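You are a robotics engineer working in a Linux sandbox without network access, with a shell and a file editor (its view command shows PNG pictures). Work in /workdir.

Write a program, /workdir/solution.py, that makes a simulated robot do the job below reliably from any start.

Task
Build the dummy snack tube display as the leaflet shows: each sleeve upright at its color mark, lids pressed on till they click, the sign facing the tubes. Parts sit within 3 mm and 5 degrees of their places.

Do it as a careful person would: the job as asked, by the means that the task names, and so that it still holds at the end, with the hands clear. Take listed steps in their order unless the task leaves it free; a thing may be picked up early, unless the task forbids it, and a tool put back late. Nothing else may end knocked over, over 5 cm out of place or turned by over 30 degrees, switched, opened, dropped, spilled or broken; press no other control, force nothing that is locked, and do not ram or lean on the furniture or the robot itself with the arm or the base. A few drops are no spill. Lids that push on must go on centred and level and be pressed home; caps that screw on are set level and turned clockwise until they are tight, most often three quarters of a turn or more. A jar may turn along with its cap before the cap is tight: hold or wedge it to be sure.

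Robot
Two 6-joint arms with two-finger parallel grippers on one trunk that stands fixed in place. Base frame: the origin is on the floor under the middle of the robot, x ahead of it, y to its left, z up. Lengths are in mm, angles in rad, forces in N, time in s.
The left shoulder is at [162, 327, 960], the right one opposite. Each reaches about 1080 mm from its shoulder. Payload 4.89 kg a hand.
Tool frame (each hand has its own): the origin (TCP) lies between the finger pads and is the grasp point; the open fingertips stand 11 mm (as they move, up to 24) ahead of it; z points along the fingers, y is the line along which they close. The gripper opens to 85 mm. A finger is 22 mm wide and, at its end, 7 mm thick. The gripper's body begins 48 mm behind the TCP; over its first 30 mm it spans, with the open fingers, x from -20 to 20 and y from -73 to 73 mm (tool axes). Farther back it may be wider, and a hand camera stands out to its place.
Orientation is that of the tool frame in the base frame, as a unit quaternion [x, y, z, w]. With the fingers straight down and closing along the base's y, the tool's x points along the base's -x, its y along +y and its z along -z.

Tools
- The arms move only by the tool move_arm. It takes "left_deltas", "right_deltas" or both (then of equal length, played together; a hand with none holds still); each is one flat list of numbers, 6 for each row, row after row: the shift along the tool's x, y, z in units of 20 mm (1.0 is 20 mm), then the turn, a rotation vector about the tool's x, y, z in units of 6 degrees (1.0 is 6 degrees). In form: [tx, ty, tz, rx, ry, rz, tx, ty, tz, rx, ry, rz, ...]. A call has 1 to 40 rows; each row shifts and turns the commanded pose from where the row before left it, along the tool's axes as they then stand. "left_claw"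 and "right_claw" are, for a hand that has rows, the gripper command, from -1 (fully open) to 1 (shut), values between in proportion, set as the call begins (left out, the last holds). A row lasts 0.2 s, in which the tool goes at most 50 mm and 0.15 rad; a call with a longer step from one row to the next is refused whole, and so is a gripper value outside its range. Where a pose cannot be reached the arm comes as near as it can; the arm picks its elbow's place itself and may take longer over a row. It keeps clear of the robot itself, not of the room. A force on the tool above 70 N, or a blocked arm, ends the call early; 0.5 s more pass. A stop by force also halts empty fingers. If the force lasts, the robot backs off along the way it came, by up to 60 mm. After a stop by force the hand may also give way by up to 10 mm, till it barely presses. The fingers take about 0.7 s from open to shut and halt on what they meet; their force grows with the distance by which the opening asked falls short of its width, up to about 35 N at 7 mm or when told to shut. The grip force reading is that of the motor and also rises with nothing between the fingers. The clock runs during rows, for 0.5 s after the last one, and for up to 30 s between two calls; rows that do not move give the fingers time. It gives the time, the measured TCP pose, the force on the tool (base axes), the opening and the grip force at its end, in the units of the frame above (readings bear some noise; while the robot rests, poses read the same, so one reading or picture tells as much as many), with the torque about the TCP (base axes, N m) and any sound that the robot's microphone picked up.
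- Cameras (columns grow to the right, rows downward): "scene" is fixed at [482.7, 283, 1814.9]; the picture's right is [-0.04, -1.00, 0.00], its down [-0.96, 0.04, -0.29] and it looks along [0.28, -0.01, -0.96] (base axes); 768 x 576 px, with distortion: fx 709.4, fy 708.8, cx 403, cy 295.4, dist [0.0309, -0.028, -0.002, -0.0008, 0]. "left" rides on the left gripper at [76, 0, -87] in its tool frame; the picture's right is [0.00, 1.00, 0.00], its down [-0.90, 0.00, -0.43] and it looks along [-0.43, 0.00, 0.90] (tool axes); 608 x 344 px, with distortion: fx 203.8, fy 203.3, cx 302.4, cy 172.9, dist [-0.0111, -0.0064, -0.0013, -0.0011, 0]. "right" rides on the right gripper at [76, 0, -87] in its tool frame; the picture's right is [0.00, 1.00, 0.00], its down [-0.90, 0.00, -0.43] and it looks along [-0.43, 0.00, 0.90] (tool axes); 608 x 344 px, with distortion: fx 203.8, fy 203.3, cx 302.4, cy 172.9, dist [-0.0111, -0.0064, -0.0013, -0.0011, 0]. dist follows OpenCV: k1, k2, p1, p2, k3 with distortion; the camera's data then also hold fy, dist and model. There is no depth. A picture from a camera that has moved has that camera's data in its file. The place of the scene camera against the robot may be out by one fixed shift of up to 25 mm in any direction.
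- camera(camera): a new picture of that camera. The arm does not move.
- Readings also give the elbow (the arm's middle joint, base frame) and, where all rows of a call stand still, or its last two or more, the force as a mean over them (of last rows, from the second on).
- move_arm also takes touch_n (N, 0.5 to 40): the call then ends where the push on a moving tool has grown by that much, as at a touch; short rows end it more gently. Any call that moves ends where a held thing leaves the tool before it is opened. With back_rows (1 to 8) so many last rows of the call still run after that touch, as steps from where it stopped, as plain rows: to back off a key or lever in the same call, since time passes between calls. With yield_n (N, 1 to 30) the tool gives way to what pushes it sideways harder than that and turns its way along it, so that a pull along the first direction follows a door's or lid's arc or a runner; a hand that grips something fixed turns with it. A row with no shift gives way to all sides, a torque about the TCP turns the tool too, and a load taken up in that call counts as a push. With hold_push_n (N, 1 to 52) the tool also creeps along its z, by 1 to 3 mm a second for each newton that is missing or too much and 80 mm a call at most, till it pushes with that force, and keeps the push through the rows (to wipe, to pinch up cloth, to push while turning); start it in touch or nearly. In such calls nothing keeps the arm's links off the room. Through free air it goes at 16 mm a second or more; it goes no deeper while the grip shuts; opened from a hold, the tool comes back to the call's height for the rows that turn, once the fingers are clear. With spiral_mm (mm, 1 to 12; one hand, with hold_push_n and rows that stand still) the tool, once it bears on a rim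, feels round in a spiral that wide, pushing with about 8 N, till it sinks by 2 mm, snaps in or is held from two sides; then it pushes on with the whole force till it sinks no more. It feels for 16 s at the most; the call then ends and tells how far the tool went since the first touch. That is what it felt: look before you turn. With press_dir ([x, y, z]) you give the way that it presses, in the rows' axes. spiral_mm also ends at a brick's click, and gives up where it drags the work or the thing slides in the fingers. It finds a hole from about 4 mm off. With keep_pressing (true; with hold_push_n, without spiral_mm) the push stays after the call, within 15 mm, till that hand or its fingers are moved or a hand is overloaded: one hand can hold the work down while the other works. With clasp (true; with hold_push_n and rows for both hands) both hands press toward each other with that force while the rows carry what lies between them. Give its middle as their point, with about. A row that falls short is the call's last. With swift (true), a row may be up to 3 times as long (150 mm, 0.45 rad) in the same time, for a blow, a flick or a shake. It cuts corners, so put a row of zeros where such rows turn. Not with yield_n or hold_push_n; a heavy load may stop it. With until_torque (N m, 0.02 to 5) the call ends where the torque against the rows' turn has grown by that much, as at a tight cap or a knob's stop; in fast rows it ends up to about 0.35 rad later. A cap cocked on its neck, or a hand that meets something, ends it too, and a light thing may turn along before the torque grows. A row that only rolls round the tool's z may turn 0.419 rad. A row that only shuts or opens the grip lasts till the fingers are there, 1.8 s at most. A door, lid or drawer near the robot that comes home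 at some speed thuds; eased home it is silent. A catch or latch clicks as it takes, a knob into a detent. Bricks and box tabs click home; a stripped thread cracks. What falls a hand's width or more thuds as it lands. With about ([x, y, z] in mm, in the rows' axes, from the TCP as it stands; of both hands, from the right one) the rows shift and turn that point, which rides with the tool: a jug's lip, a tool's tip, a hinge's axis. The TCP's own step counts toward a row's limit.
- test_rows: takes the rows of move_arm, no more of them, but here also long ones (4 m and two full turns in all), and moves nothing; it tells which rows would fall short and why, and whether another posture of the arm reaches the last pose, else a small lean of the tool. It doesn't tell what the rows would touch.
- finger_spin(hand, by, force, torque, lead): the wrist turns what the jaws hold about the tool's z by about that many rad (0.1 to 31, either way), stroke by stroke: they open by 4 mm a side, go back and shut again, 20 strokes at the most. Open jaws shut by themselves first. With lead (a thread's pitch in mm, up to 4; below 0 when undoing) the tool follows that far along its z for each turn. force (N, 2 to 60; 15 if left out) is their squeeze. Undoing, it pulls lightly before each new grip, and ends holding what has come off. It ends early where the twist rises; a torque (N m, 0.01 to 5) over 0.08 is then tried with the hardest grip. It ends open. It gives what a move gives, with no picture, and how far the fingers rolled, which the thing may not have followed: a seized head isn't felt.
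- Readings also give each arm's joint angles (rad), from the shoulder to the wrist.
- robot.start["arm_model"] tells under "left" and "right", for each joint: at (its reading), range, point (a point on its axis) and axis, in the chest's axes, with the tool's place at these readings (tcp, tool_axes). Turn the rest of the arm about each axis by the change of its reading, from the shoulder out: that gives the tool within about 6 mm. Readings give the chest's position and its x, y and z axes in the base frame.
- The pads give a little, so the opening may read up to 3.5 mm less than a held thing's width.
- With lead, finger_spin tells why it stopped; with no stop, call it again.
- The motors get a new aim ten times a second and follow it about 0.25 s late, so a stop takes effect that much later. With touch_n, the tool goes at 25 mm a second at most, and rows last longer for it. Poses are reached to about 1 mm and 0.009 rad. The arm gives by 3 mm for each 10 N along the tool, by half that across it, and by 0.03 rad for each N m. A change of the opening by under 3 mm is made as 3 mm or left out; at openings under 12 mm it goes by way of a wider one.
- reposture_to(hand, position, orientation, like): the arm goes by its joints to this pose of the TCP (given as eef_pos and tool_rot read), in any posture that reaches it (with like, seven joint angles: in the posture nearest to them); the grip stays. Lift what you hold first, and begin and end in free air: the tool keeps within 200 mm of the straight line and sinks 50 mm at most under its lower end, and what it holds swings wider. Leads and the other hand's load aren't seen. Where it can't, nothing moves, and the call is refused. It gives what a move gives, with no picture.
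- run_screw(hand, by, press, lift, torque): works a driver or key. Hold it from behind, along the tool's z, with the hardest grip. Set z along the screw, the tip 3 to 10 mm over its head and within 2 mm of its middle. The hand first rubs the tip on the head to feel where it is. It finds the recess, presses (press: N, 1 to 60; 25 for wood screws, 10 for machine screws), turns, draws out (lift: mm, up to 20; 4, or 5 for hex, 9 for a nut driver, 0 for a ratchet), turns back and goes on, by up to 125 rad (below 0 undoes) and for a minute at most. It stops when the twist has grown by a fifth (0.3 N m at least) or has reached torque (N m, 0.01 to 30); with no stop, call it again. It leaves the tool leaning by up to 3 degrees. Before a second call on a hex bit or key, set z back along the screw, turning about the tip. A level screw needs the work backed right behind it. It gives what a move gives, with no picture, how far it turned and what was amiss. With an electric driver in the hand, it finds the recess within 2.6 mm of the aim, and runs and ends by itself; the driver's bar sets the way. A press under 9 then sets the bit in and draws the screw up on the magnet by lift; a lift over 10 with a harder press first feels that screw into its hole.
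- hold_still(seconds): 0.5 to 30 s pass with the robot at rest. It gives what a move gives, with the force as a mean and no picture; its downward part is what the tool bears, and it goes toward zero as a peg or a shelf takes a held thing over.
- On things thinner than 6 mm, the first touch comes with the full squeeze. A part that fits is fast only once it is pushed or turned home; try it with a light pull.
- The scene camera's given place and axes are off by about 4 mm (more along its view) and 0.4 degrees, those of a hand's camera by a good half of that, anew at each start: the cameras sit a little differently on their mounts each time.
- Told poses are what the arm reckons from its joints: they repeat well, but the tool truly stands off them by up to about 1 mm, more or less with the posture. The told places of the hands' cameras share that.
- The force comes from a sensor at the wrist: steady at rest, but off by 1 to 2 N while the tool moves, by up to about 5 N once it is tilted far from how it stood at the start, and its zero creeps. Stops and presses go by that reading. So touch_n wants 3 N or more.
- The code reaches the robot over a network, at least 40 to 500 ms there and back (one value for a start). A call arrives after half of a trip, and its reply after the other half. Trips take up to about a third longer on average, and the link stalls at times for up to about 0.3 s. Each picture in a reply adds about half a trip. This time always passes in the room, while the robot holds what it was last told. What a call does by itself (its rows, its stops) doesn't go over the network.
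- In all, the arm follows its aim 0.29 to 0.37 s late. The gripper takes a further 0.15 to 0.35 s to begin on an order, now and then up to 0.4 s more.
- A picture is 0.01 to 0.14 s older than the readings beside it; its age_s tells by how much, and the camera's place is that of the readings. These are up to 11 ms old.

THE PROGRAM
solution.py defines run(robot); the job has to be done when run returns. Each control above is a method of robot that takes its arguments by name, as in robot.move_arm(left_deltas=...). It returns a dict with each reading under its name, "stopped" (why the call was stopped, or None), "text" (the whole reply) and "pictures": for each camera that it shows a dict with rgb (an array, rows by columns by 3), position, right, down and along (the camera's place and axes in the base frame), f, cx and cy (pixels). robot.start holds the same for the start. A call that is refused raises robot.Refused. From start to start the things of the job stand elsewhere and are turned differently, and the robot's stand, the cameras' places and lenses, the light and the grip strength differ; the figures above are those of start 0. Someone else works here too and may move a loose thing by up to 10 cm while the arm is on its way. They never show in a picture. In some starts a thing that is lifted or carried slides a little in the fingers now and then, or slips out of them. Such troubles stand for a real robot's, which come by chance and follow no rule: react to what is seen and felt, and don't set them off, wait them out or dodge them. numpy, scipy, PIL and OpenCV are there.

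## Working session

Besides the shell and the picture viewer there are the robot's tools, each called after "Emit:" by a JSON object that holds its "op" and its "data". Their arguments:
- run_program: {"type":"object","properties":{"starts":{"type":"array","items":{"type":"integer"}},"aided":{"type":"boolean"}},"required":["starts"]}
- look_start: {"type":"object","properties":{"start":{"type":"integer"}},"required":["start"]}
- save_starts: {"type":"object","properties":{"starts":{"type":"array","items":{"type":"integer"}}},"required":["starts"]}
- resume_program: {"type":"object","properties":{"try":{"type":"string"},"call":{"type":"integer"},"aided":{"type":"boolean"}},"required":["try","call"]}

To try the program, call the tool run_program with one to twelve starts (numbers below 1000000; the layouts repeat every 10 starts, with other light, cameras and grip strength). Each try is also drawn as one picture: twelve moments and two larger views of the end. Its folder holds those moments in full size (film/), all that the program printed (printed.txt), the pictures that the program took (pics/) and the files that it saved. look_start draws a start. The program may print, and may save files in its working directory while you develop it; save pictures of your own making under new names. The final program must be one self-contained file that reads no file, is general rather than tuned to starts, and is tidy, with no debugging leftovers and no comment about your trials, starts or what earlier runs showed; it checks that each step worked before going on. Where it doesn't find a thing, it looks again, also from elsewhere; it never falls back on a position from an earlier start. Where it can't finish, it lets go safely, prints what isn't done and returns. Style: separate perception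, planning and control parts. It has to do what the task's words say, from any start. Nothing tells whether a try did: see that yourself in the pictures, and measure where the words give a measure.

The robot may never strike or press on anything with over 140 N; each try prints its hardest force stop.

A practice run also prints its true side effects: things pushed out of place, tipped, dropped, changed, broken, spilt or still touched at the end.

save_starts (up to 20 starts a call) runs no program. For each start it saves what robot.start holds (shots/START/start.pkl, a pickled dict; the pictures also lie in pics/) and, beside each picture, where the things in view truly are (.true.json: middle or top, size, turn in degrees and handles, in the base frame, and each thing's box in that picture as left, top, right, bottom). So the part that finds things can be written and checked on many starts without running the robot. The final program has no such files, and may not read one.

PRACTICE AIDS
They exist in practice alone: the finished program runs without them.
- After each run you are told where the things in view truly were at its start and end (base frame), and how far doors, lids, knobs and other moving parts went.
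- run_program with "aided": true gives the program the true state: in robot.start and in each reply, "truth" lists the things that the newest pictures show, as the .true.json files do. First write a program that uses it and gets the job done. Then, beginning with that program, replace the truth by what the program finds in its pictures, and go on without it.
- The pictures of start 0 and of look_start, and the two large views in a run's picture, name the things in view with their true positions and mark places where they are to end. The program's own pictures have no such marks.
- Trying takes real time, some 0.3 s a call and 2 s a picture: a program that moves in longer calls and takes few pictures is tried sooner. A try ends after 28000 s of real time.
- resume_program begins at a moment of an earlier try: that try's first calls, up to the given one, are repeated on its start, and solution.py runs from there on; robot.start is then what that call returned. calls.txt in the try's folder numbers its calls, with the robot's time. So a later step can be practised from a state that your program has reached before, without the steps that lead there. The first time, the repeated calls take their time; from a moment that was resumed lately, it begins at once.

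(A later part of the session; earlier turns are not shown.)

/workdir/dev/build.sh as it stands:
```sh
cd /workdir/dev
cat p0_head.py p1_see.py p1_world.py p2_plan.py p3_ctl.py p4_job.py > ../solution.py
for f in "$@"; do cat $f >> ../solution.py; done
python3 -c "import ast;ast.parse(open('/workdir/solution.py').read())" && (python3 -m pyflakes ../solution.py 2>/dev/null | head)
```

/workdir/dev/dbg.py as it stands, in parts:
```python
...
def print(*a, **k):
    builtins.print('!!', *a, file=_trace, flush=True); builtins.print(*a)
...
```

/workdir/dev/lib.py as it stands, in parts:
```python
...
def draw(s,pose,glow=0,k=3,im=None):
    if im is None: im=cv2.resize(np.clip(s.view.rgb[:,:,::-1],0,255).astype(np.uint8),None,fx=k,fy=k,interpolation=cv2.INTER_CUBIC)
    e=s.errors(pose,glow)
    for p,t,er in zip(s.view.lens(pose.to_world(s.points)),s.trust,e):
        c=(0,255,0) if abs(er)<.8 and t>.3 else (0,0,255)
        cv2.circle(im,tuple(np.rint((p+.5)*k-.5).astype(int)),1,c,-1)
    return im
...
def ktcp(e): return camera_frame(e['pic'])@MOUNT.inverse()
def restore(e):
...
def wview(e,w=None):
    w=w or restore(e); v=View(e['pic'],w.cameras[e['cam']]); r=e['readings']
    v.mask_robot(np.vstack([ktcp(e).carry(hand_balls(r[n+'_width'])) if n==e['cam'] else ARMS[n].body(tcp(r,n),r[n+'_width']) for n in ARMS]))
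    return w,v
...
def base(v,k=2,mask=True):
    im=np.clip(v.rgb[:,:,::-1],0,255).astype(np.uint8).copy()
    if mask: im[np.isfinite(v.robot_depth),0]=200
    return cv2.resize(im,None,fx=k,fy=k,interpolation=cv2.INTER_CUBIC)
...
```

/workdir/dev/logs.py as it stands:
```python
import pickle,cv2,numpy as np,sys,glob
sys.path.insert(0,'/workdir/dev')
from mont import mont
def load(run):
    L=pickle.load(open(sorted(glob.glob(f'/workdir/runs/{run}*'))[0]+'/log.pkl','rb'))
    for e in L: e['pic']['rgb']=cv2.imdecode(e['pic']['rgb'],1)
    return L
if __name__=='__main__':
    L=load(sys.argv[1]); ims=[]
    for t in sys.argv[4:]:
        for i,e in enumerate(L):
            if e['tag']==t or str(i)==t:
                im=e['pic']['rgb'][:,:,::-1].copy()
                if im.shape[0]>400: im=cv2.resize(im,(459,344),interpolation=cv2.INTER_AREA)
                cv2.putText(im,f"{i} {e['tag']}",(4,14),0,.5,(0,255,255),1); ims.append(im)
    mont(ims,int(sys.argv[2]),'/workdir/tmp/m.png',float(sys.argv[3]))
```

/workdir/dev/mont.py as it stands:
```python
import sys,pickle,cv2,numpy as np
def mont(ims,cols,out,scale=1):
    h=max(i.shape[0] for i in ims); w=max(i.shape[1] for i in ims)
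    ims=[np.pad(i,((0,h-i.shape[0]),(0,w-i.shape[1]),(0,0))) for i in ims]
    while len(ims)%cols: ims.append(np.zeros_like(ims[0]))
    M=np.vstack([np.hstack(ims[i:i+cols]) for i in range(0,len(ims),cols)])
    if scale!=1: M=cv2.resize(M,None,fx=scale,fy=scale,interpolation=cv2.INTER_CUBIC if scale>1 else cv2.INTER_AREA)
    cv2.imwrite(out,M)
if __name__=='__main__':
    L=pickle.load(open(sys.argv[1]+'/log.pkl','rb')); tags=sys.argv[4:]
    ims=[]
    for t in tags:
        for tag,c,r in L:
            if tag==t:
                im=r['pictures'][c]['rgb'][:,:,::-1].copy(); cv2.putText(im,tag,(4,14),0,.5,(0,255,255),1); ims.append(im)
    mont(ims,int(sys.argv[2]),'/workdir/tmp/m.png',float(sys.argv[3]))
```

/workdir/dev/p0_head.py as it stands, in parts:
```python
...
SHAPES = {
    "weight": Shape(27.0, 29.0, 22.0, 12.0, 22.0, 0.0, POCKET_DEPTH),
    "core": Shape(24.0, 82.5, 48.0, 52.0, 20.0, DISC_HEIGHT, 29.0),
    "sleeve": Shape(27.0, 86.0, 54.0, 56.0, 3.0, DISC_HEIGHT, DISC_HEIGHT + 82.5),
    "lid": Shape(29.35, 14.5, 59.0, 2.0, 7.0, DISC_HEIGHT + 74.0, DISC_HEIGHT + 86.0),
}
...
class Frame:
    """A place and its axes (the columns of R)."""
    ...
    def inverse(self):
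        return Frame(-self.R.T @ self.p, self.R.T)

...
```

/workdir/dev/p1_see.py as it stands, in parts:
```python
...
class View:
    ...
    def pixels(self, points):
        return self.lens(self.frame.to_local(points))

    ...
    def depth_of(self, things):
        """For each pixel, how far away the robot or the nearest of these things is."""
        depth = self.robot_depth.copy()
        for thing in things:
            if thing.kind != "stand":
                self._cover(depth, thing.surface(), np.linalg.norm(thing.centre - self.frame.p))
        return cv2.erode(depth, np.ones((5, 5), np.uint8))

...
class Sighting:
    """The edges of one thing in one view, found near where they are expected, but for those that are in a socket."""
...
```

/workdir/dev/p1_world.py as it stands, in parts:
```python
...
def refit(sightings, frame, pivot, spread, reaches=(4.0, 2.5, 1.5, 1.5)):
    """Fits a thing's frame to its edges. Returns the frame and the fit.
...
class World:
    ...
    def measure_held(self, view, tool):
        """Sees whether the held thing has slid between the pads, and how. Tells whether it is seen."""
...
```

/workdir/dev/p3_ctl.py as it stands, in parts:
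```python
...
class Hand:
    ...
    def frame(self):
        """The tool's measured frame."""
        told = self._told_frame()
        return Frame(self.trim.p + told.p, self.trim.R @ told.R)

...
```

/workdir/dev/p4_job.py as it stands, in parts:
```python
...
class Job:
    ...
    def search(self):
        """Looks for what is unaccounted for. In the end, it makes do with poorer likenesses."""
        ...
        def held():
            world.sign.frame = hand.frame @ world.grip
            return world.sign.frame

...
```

```bash
cd /workdir/dev && sed -n 330,580p p4_job.py; cat dbg.py lib.py
```

```text
        view = self.look(hand)
        world.measure_stand(view, [part])
        if not world.measure_placed(view, part, index):
            raise Trouble(f"the {kind} doesn't sit right")
        world.stack(part, index)

    def press_lid(self, index):
        world, hand = self.world, self.hand
        tool = plan_press(self.planner(hand), world.stacks[index][-1].frame.p + SHAPES["lid"].height * UP)
        if tool is None:
            raise Trouble("the lid can't be reached")
        height = self.feel(hand, tool)
        for force in (30, 40, 50) if abs(height) < 4 else ():
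            hand.press_down(force)
            if self.rig.snaps > self.snaps_before or force == 50 and self.attempt > 1:
                self.pressed.add(index)
                break
        hand.shift(35 * UP, step=12.0, rest=2)
        if index not in self.pressed:
            world.unstack(index)
            raise Trouble("the lid doesn't click home")

    # ---- handling the sign

    def inspect_sign(self, hand):
        """Measures the upright sign from both ends of its front, or as near to that as the arm gets."""
        world, sign, views = self.world, self.world.sign, []
        for aside, across in ((-0.3, 0.6), (0.3, 0.6), (0.0, -0.6)):
            direction = sign.frame.R @ [aside, across, -0.8]
            view = self.look_at(hand, sign.centre, 290, looking_along(hand.yaw, direction), 35.0)
            if view and world.held and not views:
                world.measure_held(view, self.other(hand).frame)
            if view and world.sign_is_in_slot():
                world.register(view, 1.5)
            views += filter(None, [view])
            if len(views) >= 2 and world.measure_sign(views):
                return views
        if world.held is None:
            world.doubt(sign)
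        raise Trouble("the sign is not where it was")

    def grip_sign(self, hand, move, views):
        world = self.world
        self.go(hand, look_pose(world, move.pick), move.opening)
        if not world.measure_sign(views + [self.look(hand)]):
            raise Trouble("the sign is not where it was")
        if hand.line(move.pick, touch_n=6, rest=1):
            raise Trouble("the fingers met something on their way to the sign")
        self.look(hand)
        hand.shift(move.pick.p - hand.frame.p, rest=1)
        if not 1.0 < hand.grip(0.0) < 5.0:
            raise Trouble("the grip on the sign failed")
        self.look(hand)
        if world.held:
            self.release(self.other(hand))
        self.grasp = move.grasp
        world.take_up(world.sign, hand.name, between_pads(hand.frame.inverse() @ world.sign.frame))

    def fetch_sign(self):
        """Brings the sign over the slot, by way of the helper if the working arm can't reach it."""
        world, hand, helper = self.world, self.hand, self.helper
        if world.held is None and plan_sign(self.planner(hand)) is None:
            self.park(hand)
            views = self.inspect_sign(helper)
            move = plan_handover(self.planner(helper), self.planner(hand))
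            if move is None:
                raise Trouble("the sign can't be taken")
            self.grip_sign(helper, move, views)
            self.carry(helper, move.hover)
        self.park(helper)
        views = self.inspect_sign(hand)
        move = plan_sign(self.planner(hand))
        if move is None:
            raise Trouble("the sign needs another grasp")
        self.grip_sign(hand, move, views)
        self.park(helper)
        self.carry(hand, move.hover)

    def measure_sign_in_hand(self):
        """The holding hand's camera sees the sign only edge-on, so the helper sees whether it has slid."""
        world, helper, slot = self.world, self.helper, self.world.slot()
        front, back = (slot.R @ [0, side, -0.7] for side in (1, -1))
        view = self.look_at(helper, slot.p + 70 * UP, 340, looking_along(helper.yaw, front, back), 40.0)
        if view and world.register(view, 3.0) and world.measure_held(view, self.hand.frame):
            world.grip = between_pads(world.grip)

    def line_up_sign(self, corner, across):
        """Brings the sign's near corner just over the slot."""
        world, hand, sign = self.world, self.hand, self.world.sign
        for _ in range(3):
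            view = self.look(hand)
            sign.frame = hand.frame @ world.grip
            if not world.measure_stand(view, [sign]):
                raise Trouble("the stand is not where it was")
            slot = world.slot()
            entry = sign_entry(slot, corner, 3.0).shifted(across * slot.R[:, 1])
            error = entry.to_world(corner) - sign.frame.to_world(corner)
            if np.linalg.norm(error) > 45:
                raise Trouble("the stand has been moved")
            if angle_between(entry, sign.frame) > 0.025:
                hand.line(entry.shifted(6 * UP) @ world.grip.inverse(), step=5.0, rest=2)
            elif abs(error @ slot.R[:, 1]) > 0.4 or np.linalg.norm(error) > 1.5:
                hand.shift(error, step=5.0, rest=2)
            else:
                hand.aim = hand.aim.shifted(error * [1, 1, 0])
                return

    def insert_sign(self):
        """Sets the corner under the hand into the slot, then lets the rest of the edge follow."""
        world, hand, corner = self.world, self.hand, near_corner(self.world.grip.inverse())

        def held():
            world.sign.frame = hand.frame @ world.grip
            return world.sign.frame

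        for number, across in enumerate(SIGN_HOPS):
            if number % 3 == 0:
                self.measure_sign_in_hand()
            self.line_up_sign(corner, across)
            slot = world.slot()
            hand.shift(-(3.0 + SIGN_BITE) * UP, step=1.0, touch_n=3)
            depth = SLOT_DEPTH - slot.to_local(held().to_world(corner))[2]
            if depth > SIGN_BITE - 2.5:
                break
            hand.shift((depth + 3.0) * UP, step=4.0, rest=2)
        else:
            raise Trouble("the sign doesn't find the slot")
        self.look(hand)
        error = corner * 1.005 + (SLOT_DEPTH - SIGN_BITE) * UP - slot.to_local(held().to_world(corner))
        hand.shift(slot.R @ (error * [1, 0, 1]), step=2.0, touch_n=3)
        rise = math.asin(held().R[2, 0])
        hand.line(hand.aim.turned(rise * slot.R[:, 1], held().to_world(corner)), step=2.0, touch_n=3)
        hand.shift(SIGN_BACKING * slot.R[:, 1], step=1.0)
        hand.shift(-(SLOT_DEPTH - SIGN_BITE + 3) * UP, step=2.0, touch_n=4)
        self.look(hand)
        held()
        self.measure_sign_in_hand()
        if not world.sign_is_in_slot():
            raise Trouble("the sign doesn't go down the slot")

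    def steady_sign(self):
        """The slot has play: if the sign leans in it, one finger slowly pushes it upright."""
        world, hand = self.world, self.hand
        grasp = plan_steadying(self.planner(hand))
        if grasp is None:
            raise Trouble("the sign can't be reached")
        upright, side = world.slot() @ grasp.frame, np.sign(world.sign_lean()) * world.slot().R[:, 1]
        self.go(hand, backed(upright, 55), SIGN_OPENING)
        self.look(hand)
        if hand.line(upright, touch_n=6, rest=1):
            raise Trouble("the fingers met something on their way to the sign")
        self.look(hand)
        gap = (hand.opening - BOXES["sign"][1]) / 2
        hand.shift(upright.p - hand.frame.p - (gap - 10) * side, step=3.0)
        hand.shift(-(10 + SIGN_BACKING) * side, step=0.5, rest=5)
        hand.shift(gap * side, step=3.0)
        hand.back_off(55.0)

    def add_sign(self):
        world, hand, sign = self.world, self.hand, self.world.sign
        if world.holder == hand.name:
            self.carry(hand, sign_entry(world.slot(), near_corner(world.grip.inverse()), HOVER) @ world.grip.inverse())
        elif world.held or not world.sign_is_in_slot():
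            self.fetch_sign()
        else:
            self.steady_sign()
        if world.held:
            self.insert_sign()
            world.let_go()
            hand.grip(24.0)
            hand.back_off(50.0)
            self.park(self.helper)
        sign.error = 2.0
        self.inspect_sign(hand)
        self.sign_home = world.sign_is_in_slot() and abs(world.sign_lean()) < 2.2

    def find_sign(self):
        world = self.world
        world.rest = world.sign = None
        self.search()

    # ---- the whole

    def next_step(self):
        """The name and the action of what is to be done next, or None."""
        world = self.world
        if self.in_trouble:
            return "getting clear", self.get_clear
        if world.marks is None:
            return "finding the stand", self.get_bearings
        if world.held and world.held.kind in SHAPES:
            return f"putting a {world.held.kind} aside", self.put_aside
        if world.held:
            return "setting up the sign", self.add_sign
        for part in world.loose:
            if not part.sure:
                return f"examining a {part.kind}", partial(self.examine, part)
        if not world.is_complete():
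            return "finding all things", self.search
        if not world.sign.sure:
            return "finding the sign", self.find_sign
        for part in world.loose:
            if not world.stands_free(part):
                return f"setting a {part.kind} upright", partial(self.relocate, part)
        for index, stack in enumerate(world.stacks):
            if len(stack) == len(SHAPES) and index not in self.pressed:
                return "pressing a lid", partial(self.press_lid, index)
        for kind in SHAPES:
            if world.open_pockets(kind):
                return f"adding a {kind}", partial(self.add_part, kind)
        return None if self.sign_home else ("setting up the sign", self.add_sign)

    def undone(self):
        """What the display still lacks."""
        lacks = [f"{list(SHAPES)[level]} {index + 1}" for level in range(len(SHAPES))
                 for index, stack in enumerate(self.world.stacks) if len(stack) <= level]
        lacks += [f"the press on lid {index + 1}" for index in range(3) if index not in self.pressed]
        return lacks + ["the sign"] * (not self.sign_home)

    def try_step(self, name, action):
        try:
            action()
        except Trouble as trouble:
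            print(f"{name}: {trouble}")
            self.in_trouble = True
            if isinstance(trouble, Lost) and self.world.held:
                self.world.held.frame = self.holding_hand().frame @ self.world.grip
                self.world.doubt(self.world.let_go())

    def run(self):
        attempts = collections.Counter()
        while step := self.next_step():
            key = step[0], len(self.undone())
            self.attempt = attempts[key]
            attempts[key] += 1
            if self.attempt == ATTEMPTS * (3 if self.in_trouble else 1):
                break
            self.try_step(*step)
        if self.world.held:
            self.try_step("letting go", partial(self.set_down, self.holding_hand()))
        for hand in self.rig.hands:
            self.try_step("parking", partial(self.park, hand))
        print(f"Not done: {', '.join(self.undone())}." if self.undone() else "The display is built.")


def run(robot):
    Job(robot).run()


# ---------------------------------------------------------------- dev only
import pickle, time, builtins, sys, traceback
np.set_printoptions(precision=1, suppress=True, linewidth=220)
_trace = open('trace.txt', 'w')
def print(*a, **k):
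    builtins.print('!!', *a, file=_trace, flush=True); builtins.print(*a)
def dbg(*a):
    builtins.print(*a, file=_trace, flush=True)
class D:
    log = []; job = None; truth = []; t0 = time.process_time()
def _caller():
    names = [f.name for f in traceback.extract_stack()[:-2] if hasattr(Job, f.name) and f.name not in ('run', 'look', 'look_from_above', 'go', 'travel')]
    return '/'.join(names[-2:])
_call0 = Hand._call
def _call(h, rows, **options):
    out = _call0(h, rows, **options); r = h.rig.readings
    o = ' '.join(f"{k.split('_')[0] if 'claw' not in k else 'open'}={round((1 - v) * 42.5) if 'claw' in k else v}" for k, v in options.items() if k != 'press_dir')
    extra = [l for l in r['text'].split('\n') if not l.startswith(('left_', 'right_', 'chest', 'time_s', 'left joints', 'right joints', 'stopped'))]
    e = Rotation.from_matrix(h.frame.R @ h.aim.R.T).as_rotvec() * 1000
    dbg(f" . {r['time_s']} {_caller()} {h.name[0]} n{len(rows)} {o} p{h.frame.p} e{h.frame.p - h.aim.p} r{e.round(0).astype(int)} F{np.array(h._reading('contact_force'))} {('T%s' % (np.array(h._reading('torque'))*100).astype(int)) if 'sign' in _caller() else ''} w{h.opening}", 'TOUCH' if 'as much as' in (out or '') else (out or '')[:150], extra or '')
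    return out
Hand._call = _call
def _picture(rig, camera):
    reply = rig.robot.camera(camera=camera); p = dict(reply['pictures'][camera]); D.truth = reply.get('truth') or []
    p['rgb'] = cv2.imencode('.jpg' if D.jpg else '.png', np.asarray(p['rgb']), [cv2.IMWRITE_JPEG_QUALITY, 97] if D.jpg else [cv2.IMWRITE_PNG_COMPRESSION, 1])[1]
    D.log.append(dict(tag=_caller(), cam=camera, pic=p, truth=D.truth, world=pickle.dumps(_plain(D.job.world)), readings={k: v for k, v in rig.readings.items() if k not in ('pictures', 'text', 'truth', 'arm_model')}))
    dbg(f" # {len(D.log) - 1} {camera} {_caller()} cpu {time.process_time() - D.t0:.0f}")
    for t in D.truth:
        key = t['name']; c = np.array(t['centre'], float)
        if key == 'display sign' and 'sign' in _caller() and (st := [s for s in D.truth if s['name'] == 'display stand']):
            q = standing(*st[0]['centre'], np.radians(st[0]['yaw'])).to_local(c) - [0, SLOT_Y, 85]
            if np.abs(q).max() < 50: dbg('   true sign in slot', q, 'tilt', t['tilt'])
        if t.get('tilt', 0) > 8 and key != 'leaflet': dbg('   TILTED', key, c, t['tilt'])
    return reply['pictures'][camera]
D.jpg = False
Rig.picture = _picture
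def _plain(o):
    if isinstance(o, (list, tuple)): return [_plain(v) for v in o]
    if isinstance(o, dict): return {k: _plain(v) for k, v in o.items()}
    if isinstance(o, (World, Thing, Frame, Calibration, Arm, Grasp)): return dict({k: _plain(v) for k, v in vars(o).items()}, _type=type(o).__name__, _id=id(o))
    return o
NAMES = {'weight': 'weight', 'core': 'core', 'sleeve': 'sleeve', 'lid': 'lid', 'sign': 'display sign', 'stand': 'stand', 'rest': 'rest'}
def terr(kind, centre):
    c = [t for t in D.truth if t['name'].endswith(NAMES.get(kind, '?'))]
    if not c: return ''
    t = min(c, key=lambda t: np.linalg.norm(np.array(t['centre']) - centre))
    return f"err{centre - np.array(t['centre'])} tilt {t.get('tilt')}"
def _wrap(cls, name, show):
    f = getattr(cls, name)
    def g(*a, **k):
        t = time.process_time(); out = f(*a, **k); s = show(out, *a, **k)
        if s: dbg(f"   {name} {s}" + (f" ({time.process_time() - t:.0f}s)" if time.process_time() - t > 2 else ''))
        return out
    setattr(cls, name, g)
def _things(w): return ' '.join(f"{t.kind[:2]}{(t.color or '')[:1]}({t.centre[0]:.0f},{t.centre[1]:.0f}{'' if t.upright else ',t%.0f' % np.degrees(t.frame.tilt)})" for t in w.things())
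_wrap(World, 'survey', lambda o, w, *a, **k: ('' if w.is_complete() else 'LACKING ') + (_things(w) if D.__dict__.get('last') != (n := len(w.things())) else '') + (setattr(D, 'last', len(w.things())) or ''))
_wrap(World, 'measure', lambda o, w, v, p, **k: (f"{p.kind} {p.centre} {o} e{p.error:.1f} {terr(p.kind, p.centre)}" if o is False or sys._getframe(2).f_code.co_name == 'take' else ''))
_wrap(World, 'measure_stand', lambda o, w, *a: f"{o} {w.stand.frame.p} {np.degrees(w.stand.frame.yaw):.2f} {terr('stand', w.stand.centre)}")
_wrap(World, 'calibrate_hand', lambda o, w, n, v: f"{o} n{len(v)} z{w.table_z:.1f} {w.cameras[n].correction.p}")
_wrap(World, 'read_marks', lambda o, *a: str(o))
_held0 = World.measure_held
def _held(w, v, tool):
    g = w.grip; o = _held0(w, v, tool)
    dbg(f"   measure_held {o} " + ('same' if w.grip is g else f"SLID {w.grip.p - g.p} {np.degrees(angle_between(w.grip, g)):.1f}") + ' ' + terr(w.held.kind, w.held.centre))
    return o
World.measure_held = _held
_wrap(World, 'measure_placed', lambda o, w, v, p, i: f"{o} {w.stand.frame.to_local(p.frame.p)} {terr(p.kind, p.centre)}")
_wrap(World, 'locate', lambda o, w, p, v: f"{o} n{len(v)} {p.kind} {p.color or ''} {p.centre} tilt {np.degrees(p.frame.tilt):.0f} {terr(p.kind, p.centre)}")
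_wrap(World, 'register', lambda o, w, v, s: f"{o} {v.frame.p - v.told.p}")
_wrap(World, 'sign_lean', lambda o, w: f"{o:.1f} foot {w.slot().to_local(w.sign.frame.p)}")
_wrap(World, 'measure_sign', lambda o, w, v: f"{o} {w.sign.centre} yaw {np.degrees(w.sign.frame.yaw):.1f} tilt {np.degrees(w.sign.frame.tilt):.1f} {terr('sign', w.sign.centre)}")
_take0 = Job.take
def _take(job, hand, move):
    dbg(f"== {hand.name} {move.thing.kind} {move.thing.color or ''} {move.thing.centre} yaw/lean {np.degrees(tool_pose(move.pick)[3:5])} to {move.hover.p} {np.degrees(tool_pose(move.hover)[3:5])} cost {move.cost:.0f}")
    return _take0(job, hand, move)
Job.take = _take
def _restore(o, memo):
    if isinstance(o, list): return [_restore(v, memo) for v in o]
    if isinstance(o, dict) and '_type' in o:
        if o['_id'] in memo: return memo[o['_id']]
        x = memo[o['_id']] = object.__new__(globals()[o['_type']])
        for k, v in o.items():
            if k[0] != '_': object.__setattr__(x, k, _restore(v, memo))
        return x
    if isinstance(o, dict): return {k: _restore(v, memo) for k, v in o.items()}
    return o
D.calls = 0; D.steps = []
class Counting:
    def __init__(s, robot): s._r = robot; s.start = robot.start; s.Refused = robot.Refused
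    def __getattr__(s, n):
        f = getattr(s._r, n)
        def g(**k):
            D.calls += 1
            return f(**k)
        return g
_next0 = Job.next_step
def _next(job):
    out = _next0(job)
    state = dict(world=job.world, job={k: v for k, v in vars(job).items() if k not in ('rig', 'world', 'hand', 'helper')}, main=job.hand.name, snaps=job.rig.snaps,
                 hands=[{k: v for k, v in vars(h).items() if k != 'rig'} for h in job.rig.hands], readings={k: v for k, v in job.rig.readings.items() if k not in ('pictures', 'truth')})
    D.steps.append((D.calls, out and out[0], pickle.dumps(_plain(state)))); dbg(f"--- step {len(D.steps) - 1} call {D.calls}: {out and out[0]}")
    return out
Job.next_step = _next
RESUME = None
def _job(robot):
    if not RESUME: return Job(robot)
    D.calls = RESUME[0]; s = _restore(pickle.loads(RESUME[2]), {})
    job, rig = object.__new__(Job), object.__new__(Rig); rig.robot, rig.readings, rig.hands, rig.snaps = robot, s['readings'], [], s.get('snaps', s['job']['snaps_before'])
    for v in s['hands']:
        h = object.__new__(Hand); vars(h).update(v, rig=rig); rig.hands.append(h)
    _R = Rig; globals()['Rig'] = lambda r: rig; Job.__init__(job, robot); globals()['Rig'] = _R
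    for k, v in vars(World()).items(): vars(s['world']).setdefault(k, v)
    vars(job).update(s['job'], world=s['world']); job.hand, job.helper = sorted(rig.hands, key=lambda h: h.name != s['main'])
    return job
def run(robot):
    D.job = _job(Counting(robot))
    try:
        D.job.run()
    except Exception:
        print(traceback.format_exc())
    finally:
        pickle.dump(D.log, open('log.pkl', 'wb')); pickle.dump(D.steps, open('steps.pkl', 'wb'))
        builtins.print(f"t={D.job.rig.readings['time_s']:.0f} cpu={time.process_time() - D.t0:.0f} pics={len(D.log)}")
import sys,pickle,json,glob
sys.path.insert(0,'/workdir/dev')
from logs import load
from mont import mont
for _f in ('p0_head','p1_see','p1_world','p2_plan'):
    exec(compile(open(f'/workdir/dev/{_f}.py').read(),_f,'exec'),globals())
np.set_printoptions(precision=2,suppress=True,linewidth=200)
def small(v): return Frame(np.array(v[:3],float),turn(v[3:6]))
def tcp(r,name): return Frame(np.array(r[name+'_eef_pos'],float),Rotation.from_quat(r[name+'_tool_rot']).as_matrix())
def mkview(e,corr=Frame(np.zeros(3))):
    v=View(e['pic'],corr if isinstance(corr,Calibration) else Calibration(0.,corr))
    if e['cam']!='scene':
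        b=hand_balls(e['readings'][e['cam']+'_width']); b[:,:3]=tcp(e['readings'],e['cam']).to_world(b[:,:3]); v.mask_robot(b)
    return v
def truth_things(T):
    out=[]
    for t in T:
        n=t['name']; c=t['centre']; y=math.radians(t['yaw']); z=t['foot_top_z'][0]
        if n=='display stand': out.append(Thing('stand',standing(c[0],c[1],740,y)))
        elif n=='display sign': out.append(Thing('sign',standing(c[0],c[1],z,y)))
        elif n=='sign rest': out.append(Thing('rest',standing(c[0],c[1],z,y-np.pi/2)))
        elif n in('tube lid','wooden core','ballast weight') or 'sleeve' in n:
            k=n.split()[-1]; th=Thing(k,standing(c[0],c[1],z),1.0,True,np.array([50.*(n.split()[0]==q) for q in COLORS])); th.tilt=t['tilt']; out.append(th)
    return out
def draw(s,pose,glow=0,k=3,im=None):
    if im is None: im=cv2.resize(np.clip(s.view.rgb[:,:,::-1],0,255).astype(np.uint8),None,fx=k,fy=k,interpolation=cv2.INTER_CUBIC)
    e=s.errors(pose,glow)
    for p,t,er in zip(s.view.lens(pose.to_world(s.points)),s.trust,e):
        c=(0,255,0) if abs(er)<.8 and t>.3 else (0,0,255)
        cv2.circle(im,tuple(np.rint((p+.5)*k-.5).astype(int)),1,c,-1)
    return im
MOUNT=Frame(np.array([75.68,0,-87.]),Rotation.from_euler('xyz',[-.4453,0,np.pi/2]).as_matrix())
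def ktcp(e): return camera_frame(e['pic'])@MOUNT.inverse()
def restore(e):
    memo={}
    def go(o):
        if isinstance(o,list): return [go(v) for v in o]
        if isinstance(o,dict) and '_type' in o:
            if o['_id'] in memo: return memo[o['_id']]
            c=globals()[o['_type']]; x=object.__new__(c); memo[o['_id']]=x
            for k,v in o.items():
                if k[0]!='_': object.__setattr__(x,k,go(v))
            return x
        if isinstance(o,dict): return {k:go(v) for k,v in o.items()}
        return o
    w=go(pickle.loads(e['world']))
    for k,v in vars(World()).items():
        if not hasattr(w,k): setattr(w,k,v)
    return w
_st=pickle.load(open('/workdir/shots/0/start.pkl','rb')); ARMS={n:Arm(n,_st) for n in('left','right')}
def wview(e,w=None):
    w=w or restore(e); v=View(e['pic'],w.cameras[e['cam']]); r=e['readings']
    v.mask_robot(np.vstack([ktcp(e).carry(hand_balls(r[n+'_width'])) if n==e['cam'] else ARMS[n].body(tcp(r,n),r[n+'_width']) for n in ARMS]))
    return w,v
def tsign(e):
    t=[t for t in e['truth'] if t['name']=='display sign']
    return t and t[0]
def base(v,k=2,mask=True):
    im=np.clip(v.rgb[:,:,::-1],0,255).astype(np.uint8).copy()
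    if mask: im[np.isfinite(v.robot_depth),0]=200
    return cv2.resize(im,None,fx=k,fy=k,interpolation=cv2.INTER_CUBIC)
def show(v,thing,depth=None,k=2,im=None,reach=1.5):
    s=Sighting(v,thing.kind,v.robot_depth if depth is None else depth); pose=v.frame.inverse()@thing.frame; s.search(pose,reach)
    return draw(s,pose,0,k,base(v,k) if im is None else im)
def step_state(run,k):
    S=pickle.load(open(sorted(glob.glob(f'/workdir/runs/{run}*'))[0]+'/steps.pkl','rb')); memo={}
    def go(o):
        if isinstance(o,list): return [go(v) for v in o]
        if isinstance(o,dict) and '_type' in o:
            if o['_id'] in memo: return memo[o['_id']]
            x=memo[o['_id']]=object.__new__(globals()[o['_type']])
            for k,v in o.items():
                if k[0]!='_': object.__setattr__(x,k,go(v))
            return x
        return {k:go(v) for k,v in o.items()} if isinstance(o,dict) else o
    return go(pickle.loads(S[k][2]))
def step_planner(s,name,attempt=0):
    w=s['world']; o=[n for n in ARMS if n!=name][0]; r=s['readings']
    return Planner(ARMS[name],w,w.things()+[Body(ARMS[o].body(tcp(r,o),r[o+'_width']))]+[w.held]*(w.holder==o),attempt)
```

```bash
cd /workdir/dev && cat show.sh logs.py mont.py resume.py sub.py; grep -n -B3 -A3 "SLID" ../runs/018_start25/trace.txt | cut -c1-200 | head -80; ls ../runs; ls ../runs/018_start25
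```

```text
sed -e 's/  */ /g' -e 's/\[ /[/g' -e 's/[a-z_]*\/\([a-z_]*\)/\1/' -e 's/ cpu [0-9]*//' $(ls -d /workdir/runs/$1* | head -1)/trace.txt | cut -c1-${2:-170}
import pickle,cv2,numpy as np,sys,glob
sys.path.insert(0,'/workdir/dev')
from mont import mont
def load(run):
    L=pickle.load(open(sorted(glob.glob(f'/workdir/runs/{run}*'))[0]+'/log.pkl','rb'))
    for e in L: e['pic']['rgb']=cv2.imdecode(e['pic']['rgb'],1)
    return L
if __name__=='__main__':
    L=load(sys.argv[1]); ims=[]
    for t in sys.argv[4:]:
        for i,e in enumerate(L):
            if e['tag']==t or str(i)==t:
                im=e['pic']['rgb'][:,:,::-1].copy()
                if im.shape[0]>400: im=cv2.resize(im,(459,344),interpolation=cv2.INTER_AREA)
                cv2.putText(im,f"{i} {e['tag']}",(4,14),0,.5,(0,255,255),1); ims.append(im)
    mont(ims,int(sys.argv[2]),'/workdir/tmp/m.png',float(sys.argv[3]))
import sys,pickle,cv2,numpy as np
def mont(ims,cols,out,scale=1):
    h=max(i.shape[0] for i in ims); w=max(i.shape[1] for i in ims)
    ims=[np.pad(i,((0,h-i.shape[0]),(0,w-i.shape[1]),(0,0))) for i in ims]
    while len(ims)%cols: ims.append(np.zeros_like(ims[0]))
    M=np.vstack([np.hstack(ims[i:i+cols]) for i in range(0,len(ims),cols)])
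    if scale!=1: M=cv2.resize(M,None,fx=scale,fy=scale,interpolation=cv2.INTER_CUBIC if scale>1 else cv2.INTER_AREA)
    cv2.imwrite(out,M)
if __name__=='__main__':
    L=pickle.load(open(sys.argv[1]+'/log.pkl','rb')); tags=sys.argv[4:]
    ims=[]
    for t in tags:
        for tag,c,r in L:
            if tag==t:
                im=r['pictures'][c]['rgb'][:,:,::-1].copy(); cv2.putText(im,tag,(4,14),0,.5,(0,255,255),1); ims.append(im)
    mont(ims,int(sys.argv[2]),'/workdir/tmp/m.png',float(sys.argv[3]))
import sys,pickle,glob,os
d=sorted(glob.glob(f'/workdir/runs/{sys.argv[1]}*'))[0]; S=pickle.load(open(d+'/steps.pkl','rb'))
s=S[int(sys.argv[2])] if sys.argv[2].lstrip('-').isdigit() else [s for s in S if s[1] and sys.argv[2] in s[1]][0]
os.system('sh /workdir/dev/build.sh dbg.py '+' '.join(sys.argv[3:]))
open('/workdir/solution.py','a').write(f'\nRESUME = {s!r}\n'); print('try',os.path.basename(d),'call',s[0],s[1])
def sub(f,a,b,n=1):
    f='/workdir/dev/'+f; s=open(f).read(); assert s.count(a)>=1,(f,a); open(f,'w').write(s.replace(a,b) if n==0 else s.replace(a,b,n))
def between(f,a,b,new):
    f='/workdir/dev/'+f; s=open(f).read(); i=s.index(a); j=s.index(b,i) if b else len(s); open(f,'w').write(s[:i]+new+s[j:])
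62-   measure_stand True [823.2 326.5 740.7] 148.15 err[-0.8 -0.5  1.2] tilt 0
63- . 125.1 insert/line_up l n4  p[830.8 337.6 802.7] e[-0.  -0.6 -0.6] r[1 2 1] F[-0.1  0.2 -1.2]  w21.8  
64- # 19 left insert/line_up cpu 38
65:   measure_held True SLID [ 1.1 -0.   1.5] 11.2 err[ 0.5 -5.1 -0.8] tilt 0
66-   measure_stand True [823.3 326.4 740.6] 148.12 err[-0.7 -0.6  1.1] tilt 0
67- . 128.7 insert/line_up l n7  p[830.1 346.3 809.7] e[ 0.8 -0.1  0.8] r[ 0  2 -3] F[ 0.1 -0.1 -2.5]  w21.8  
68- # 20 left insert/line_up cpu 39
69-   TILTED ballast weight [831. 344. 788.] 11
70:   measure_held True SLID [-1.1 -0.  -1.5] 11.9 err[-0.5 -1.3  0.3] tilt 11
71-   measure_stand True [823.1 326.3 740.7] 148.12 err[-0.9 -0.7  1.2] tilt 0
72- . 132.6 insert/line_up l n8  p[830.2 337.7 808.2] e[-0.4  0.  -0.2] r[ 4 -2  4] F[ 0.2 -0.1 -1.6]  w21.8  
73- # 21 left insert/line_up cpu 40
--
75-   measure_stand True [823.4 326.6 740.8] 148.14 err[-0.6 -0.4  1.3] tilt 0
76- . 134.5 insert/line_up l n3  p[830.8 338.6 803.2] e[ 0.1  0.7 -0.3] r[ 2 -1  1] F[ 0.4  0.3 -1.7]  w21.8  
77- # 22 left insert/line_up cpu 40
78:   measure_held True SLID [ 2.9  0.1 -0.4] 10.3 err[ 0.8 -6.7  0.7] tilt 1
79-   measure_stand True [823.5 326.5 740.6] 148.14 err[-0.5 -0.5  1.1] tilt 0
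80- . 137.7 insert/line_up l n7  p[829.4 346.8 807.7] e[ 0.  -0.2  0.8] r[-3 -1 -3] F[ 0.   0.3 -2.7]  w21.8  
81- . 139.3 add_part/insert l n7 touch=5 p[829.8 346.5 803.6] e[ 0.4 -0.5 15.1] r[-3 -1 -3] F[-0.1  0.7 -2.2]  w21.8 TOUCH 
82- . 140.9 add_part/insert l n3  p[829.8 346.4 801.8] e[ 0.  -0.1 -0.5] r[-3 -1 -3] F[ 0.1  0.3 -1.7]  w21.8  
83- # 23 left insert/line_up cpu 40
84:   measure_held True SLID [-1.4  0.2  3.2] 15.3 err[ 0.3 -9.1 -1.9] tilt 6
85-!! adding a weight: the weight has turned in the fingers
86---- step 5 call 54: getting clear
87---- step 6 call 54: putting a weight aside
--
474- # 113 right measure_sign_in_hand/look_at cpu 80
475-   true sign [798. 290. 873.] in slot [  2.4  -1.9 126.3] yaw 148.0 tilt 5 [774.0, 971.0]
476-   register True [-0.2  1.7 -1.1]
477:   measure_held True SLID [-0.9 -3.6  2.5] 0.5 err[ 1.9  0.8 -2.6] tilt 5
478- # 114 left insert_sign/line_up_sign cpu 81
479-   true sign [798. 290. 872.] in slot [  2.4  -1.9 125.3] yaw 148.0 tilt 5 [774.0, 971.0]
480-   measure_stand True [823.4 326.3 740.8] 148.06 err[-0.6 -0.7  1.3] tilt 0
--
494- # 118 right measure_sign_in_hand/look_at cpu 81
495-   true sign [800. 289. 837.] in slot [ 0.6 -1.8 90.1] yaw 148.0 tilt 0 [746.0, 928.0]
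496-   register True [-0.9  0.1  0.4]
497:   measure_held True SLID [ 1.3 -1.7 -2.3] 0.1 err[ 0.6 -0.6 -0. ] tilt 0
498-   sign_errors [ 2.  -1.7]
499- . 685.8 try_step/add_sign l n3 open=6 p[737.4 326.  918.4] e[0. 0. 0.] r[-1 -1  1] F[0.  0.1 0.7] T[0 3 0] w5.9  
500- . 687.7 try_step/add_sign l n3 open=24 p[737.4 326.  918.4] e[0. 0. 0.] r[-1 -1  1] F[-0.1  0.   0.4] T[0 2 0] w24.1  
--
534- # 126 right measure_sign_in_hand/look_at cpu 83
535-   true sign [802. 286. 875.] in slot [ -2.7  -0.3 128.1] yaw 148.0 tilt 5 [776.0, 973.0]
536-   register True [ 0.1  2.1 -1. ]
537:   measure_held True SLID [-0.2  2.2 -2.1] 0.3 err[ 1.2  1.1 -0.3] tilt 5
538- # 127 left insert_sign/line_up_sign cpu 83
539-   true sign [802. 286. 875.] in slot [ -2.7  -0.3 128.1] yaw 148.0 tilt 5 [776.0, 973.0]
540-   measure_stand True [823.5 326.8 740.9] 148.05 err[-0.5 -0.2  1.4] tilt 0
--
562- # 133 right measure_sign_in_hand/look_at cpu 83
563-   true sign [799. 288. 836.] in slot [ 0.2 -0.5 89.2] yaw 148.0 tilt 0 [746.0, 927.0]
564-   register True [-1.3  0.4  0.3]
565:   measure_held True SLID [0.1 1.3 1.4] 0.3 err[ 0.6 -0.2 -0.7] tilt 0
566-   sign_errors [ 1.7 -0.7]
567- . 770.9 try_step/add_sign l n3 open=6 p[857.1 249.5 916.4] e[-1.2 -0.3 -0.3] r[1 1 1] F[0.7 0.3 0.4] T[-4 11  0] w5.9  
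568- . 772.8 try_step/add_sign l n3 open=24 p[857.1 249.5 916.4] e[-1.2 -0.3 -0.3] r[1 1 1] F[0.7 0.2 0.2] T[-2 11  0] w24.1  
002_start7
003_start0
004_start0
005_start0
006_start0
007_start0
008_start1
008_start12
008_start15
008_start18
008_start19
008_start3
008_start4
008_start7
009_start20
010_start20
011_start20
011_start21
012_start20
012_start21
013_start20
013_start21
014_start20
015_start21
016_start21
017_start22
017_start23
017_start25
017_start26
017_start27
017_start28
017_start29
018_start24
018_start25
019_start24
020_start24
calls.txt
film
film.png
log.pkl
pics
printed.txt
solution.py
steps.pkl
trace.txt
```

```bash
cd /workdir/dev && cat > t3.py <<'E'
exec(open('lib.py').read())
L=load('018_start25'); ims=[]
for i in (18,19,22):
    e=L[i]; w,v=wview(e); tool=ktcp(e); before=tool@w.grip
    depth=v.depth_of([]); pads=tool@Frame(np.array([0,0,8.]))
    s=Sighting(v,'weight',depth,w.stand)
    fr,fit=refit([s],before,pads,[2,.3,2,.004,.025,0,.3],(3.,2.,1.5,1.5))
    print(i,fit.match,fit.count,fit.values)
    k=5
    im=draw(s,v.frame.inverse()@fr,0,k,base(v,k,False))
    c=v.pixels(before.p); x,y=(c*k).astype(int)
    a=im[max(y-300,0):y+250,x-330:x+330]
    g=w.grip; w.measure_held(v,tool); fr=tool@w.grip
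    s.search(v.frame.inverse()@fr,1.5)
    im=draw(s,v.frame.inverse()@fr,0,k,base(v,k,True)); print(len(s.points))
    ims+= [a,im[max(y-300,0):y+250,x-330:x+330]]
mont(ims,2,'../tmp/m.png',0.9)
E
python3 t3.py
```

```text
18 0.6894783100297381 62 [-0.19 -0.08 -0.18  0.    0.01  0.05]
61
19 0.5356265031242897 62 [-0.22 -0.07 -0.15  0.    0.01  0.04]
64
22 0.5252464584078121 62 [ 0.13 -0.03 -0.18  0.    0.    0.03]
64
```

View /workdir/tmp/m.png

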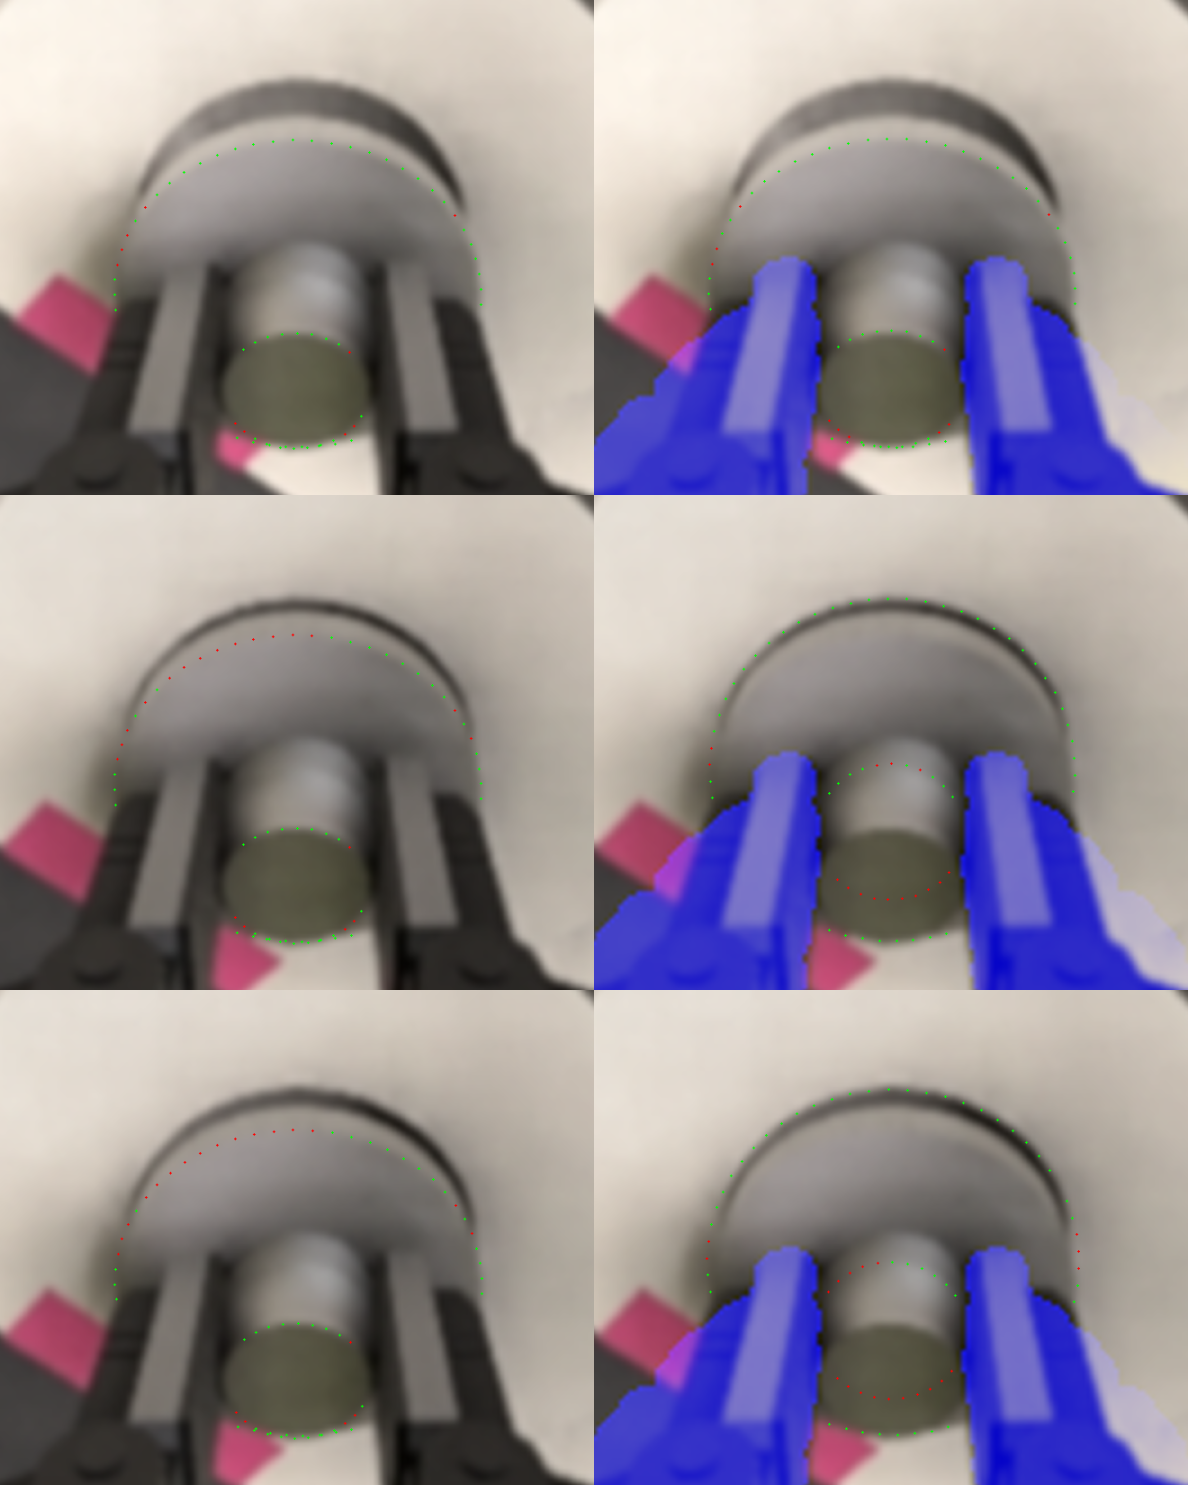

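```bash
cd /workdir/dev && cat > mk_held.py <<'E'
exec(open('lib.py').read())
import os
out=[]
for d in sorted(glob.glob('/workdir/runs/0*')):
    n=os.path.basename(d)
    if int(n[:3])<11 or not os.path.exists(d+'/log.pkl'): continue
    L=pickle.load(open(d+'/log.pkl','rb'))
    for i,e in enumerate(L):
        if not isinstance(e,dict) or 'world' not in e or e['cam']=='scene': continue
        try: w=restore(e)
        except Exception as x: print(n,x); break
        if w.held and w.held.kind in SHAPES and w.grip is not None and 'line_up' in e['tag']:
            e['id']=f'{n}:{i}'; out.append(e)
pickle.dump(out,open('../tmp/held.pkl','wb')); print(len(out), collections.Counter(restore(e).held.kind for e in out), collections.Counter(e['id'].split(':')[0] for e in out))
E
python3 mk_held.py; python3 logs.py 018_start25 3 1 15 16 17 24 25 26; sed -n 45,62p ../runs/018_start25/trace.txt | cut -c1-150
```

```text
66 Counter({'weight': 21, 'core': 18, 'lid': 14, 'sleeve': 13}) Counter({'018_start25': 36, '018_start24': 30})
 . 88.3 examine/look_at l n33  p[834.7 177.7 921.7] e[ 0.7 -0.4 -0. ] r[ 2  3 -3] F[-0.7  0.8 -0.3]  w60.3  
 # 14 left examine/look_at cpu 24
   locate True n3 weight  [775.4 188.8 755.2] tilt 0 err[-0.6 -1.2  1.2] tilt 0 (13s)
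--- step 4 call 33: adding a weight
== left weight  [775.4 188.8 755.2] yaw/lean [103.9  -0. ] to [830.8 338.2 811. ] [100.  -0.] cost 23
 . 109.6 add_part/take l n35 open=46 p[775.3 189.3 868.4] e[-0.1  0.5 -0.3] r[-1  0 -5] F[ 0.4  0.2 -0.1]  w46.2  
 # 15 left add_part/take cpu 37
 . 115.1 add_part/take l n7 touch=8 p[775.4 189.3 776.7] e[ 0.3  0.3 -0.3] r[-1 -2 -4] F[0.3 0.  0.5]  w46.2  
 # 16 left add_part/take cpu 37
   measure weight [774.6 188.7 755.2] True e0.6 err[-1.4 -1.3  1.2] tilt 0
 . 117.7 add_part/take l n3 open=0 p[775.6 188.8 776.9] e[0.1 0.  0.2] r[-1 -4 -4] F[ 0.  -0.1  0.2]  w21.8  
 # 17 left add_part/take cpu 38
   measure weight [775.5 189.  755.2] True e0.6 err[-0.5 -1.   1.2] tilt 0
 . 119.7 take/carry l n3  p[775.4 189.2 796.8] e[-0.2  0.3  0. ] r[-2  1 -3] F[ 0.3  0.1 -2.1]  w21.8  
 . 122.8 take/carry l n11  p[830.7 338.8 811.4] e[-0.1  0.6  0.5] r[0 4 3] F[ 0.2  0.4 -2.3]  w21.8  
 # 18 left insert/line_up cpu 38
   measure_held True same err[-0.6 -1.4  0.8] tilt 0
   measure_stand True [823.2 326.5 740.7] 148.15 err[-0.8 -0.5  1.2] tilt 0
```

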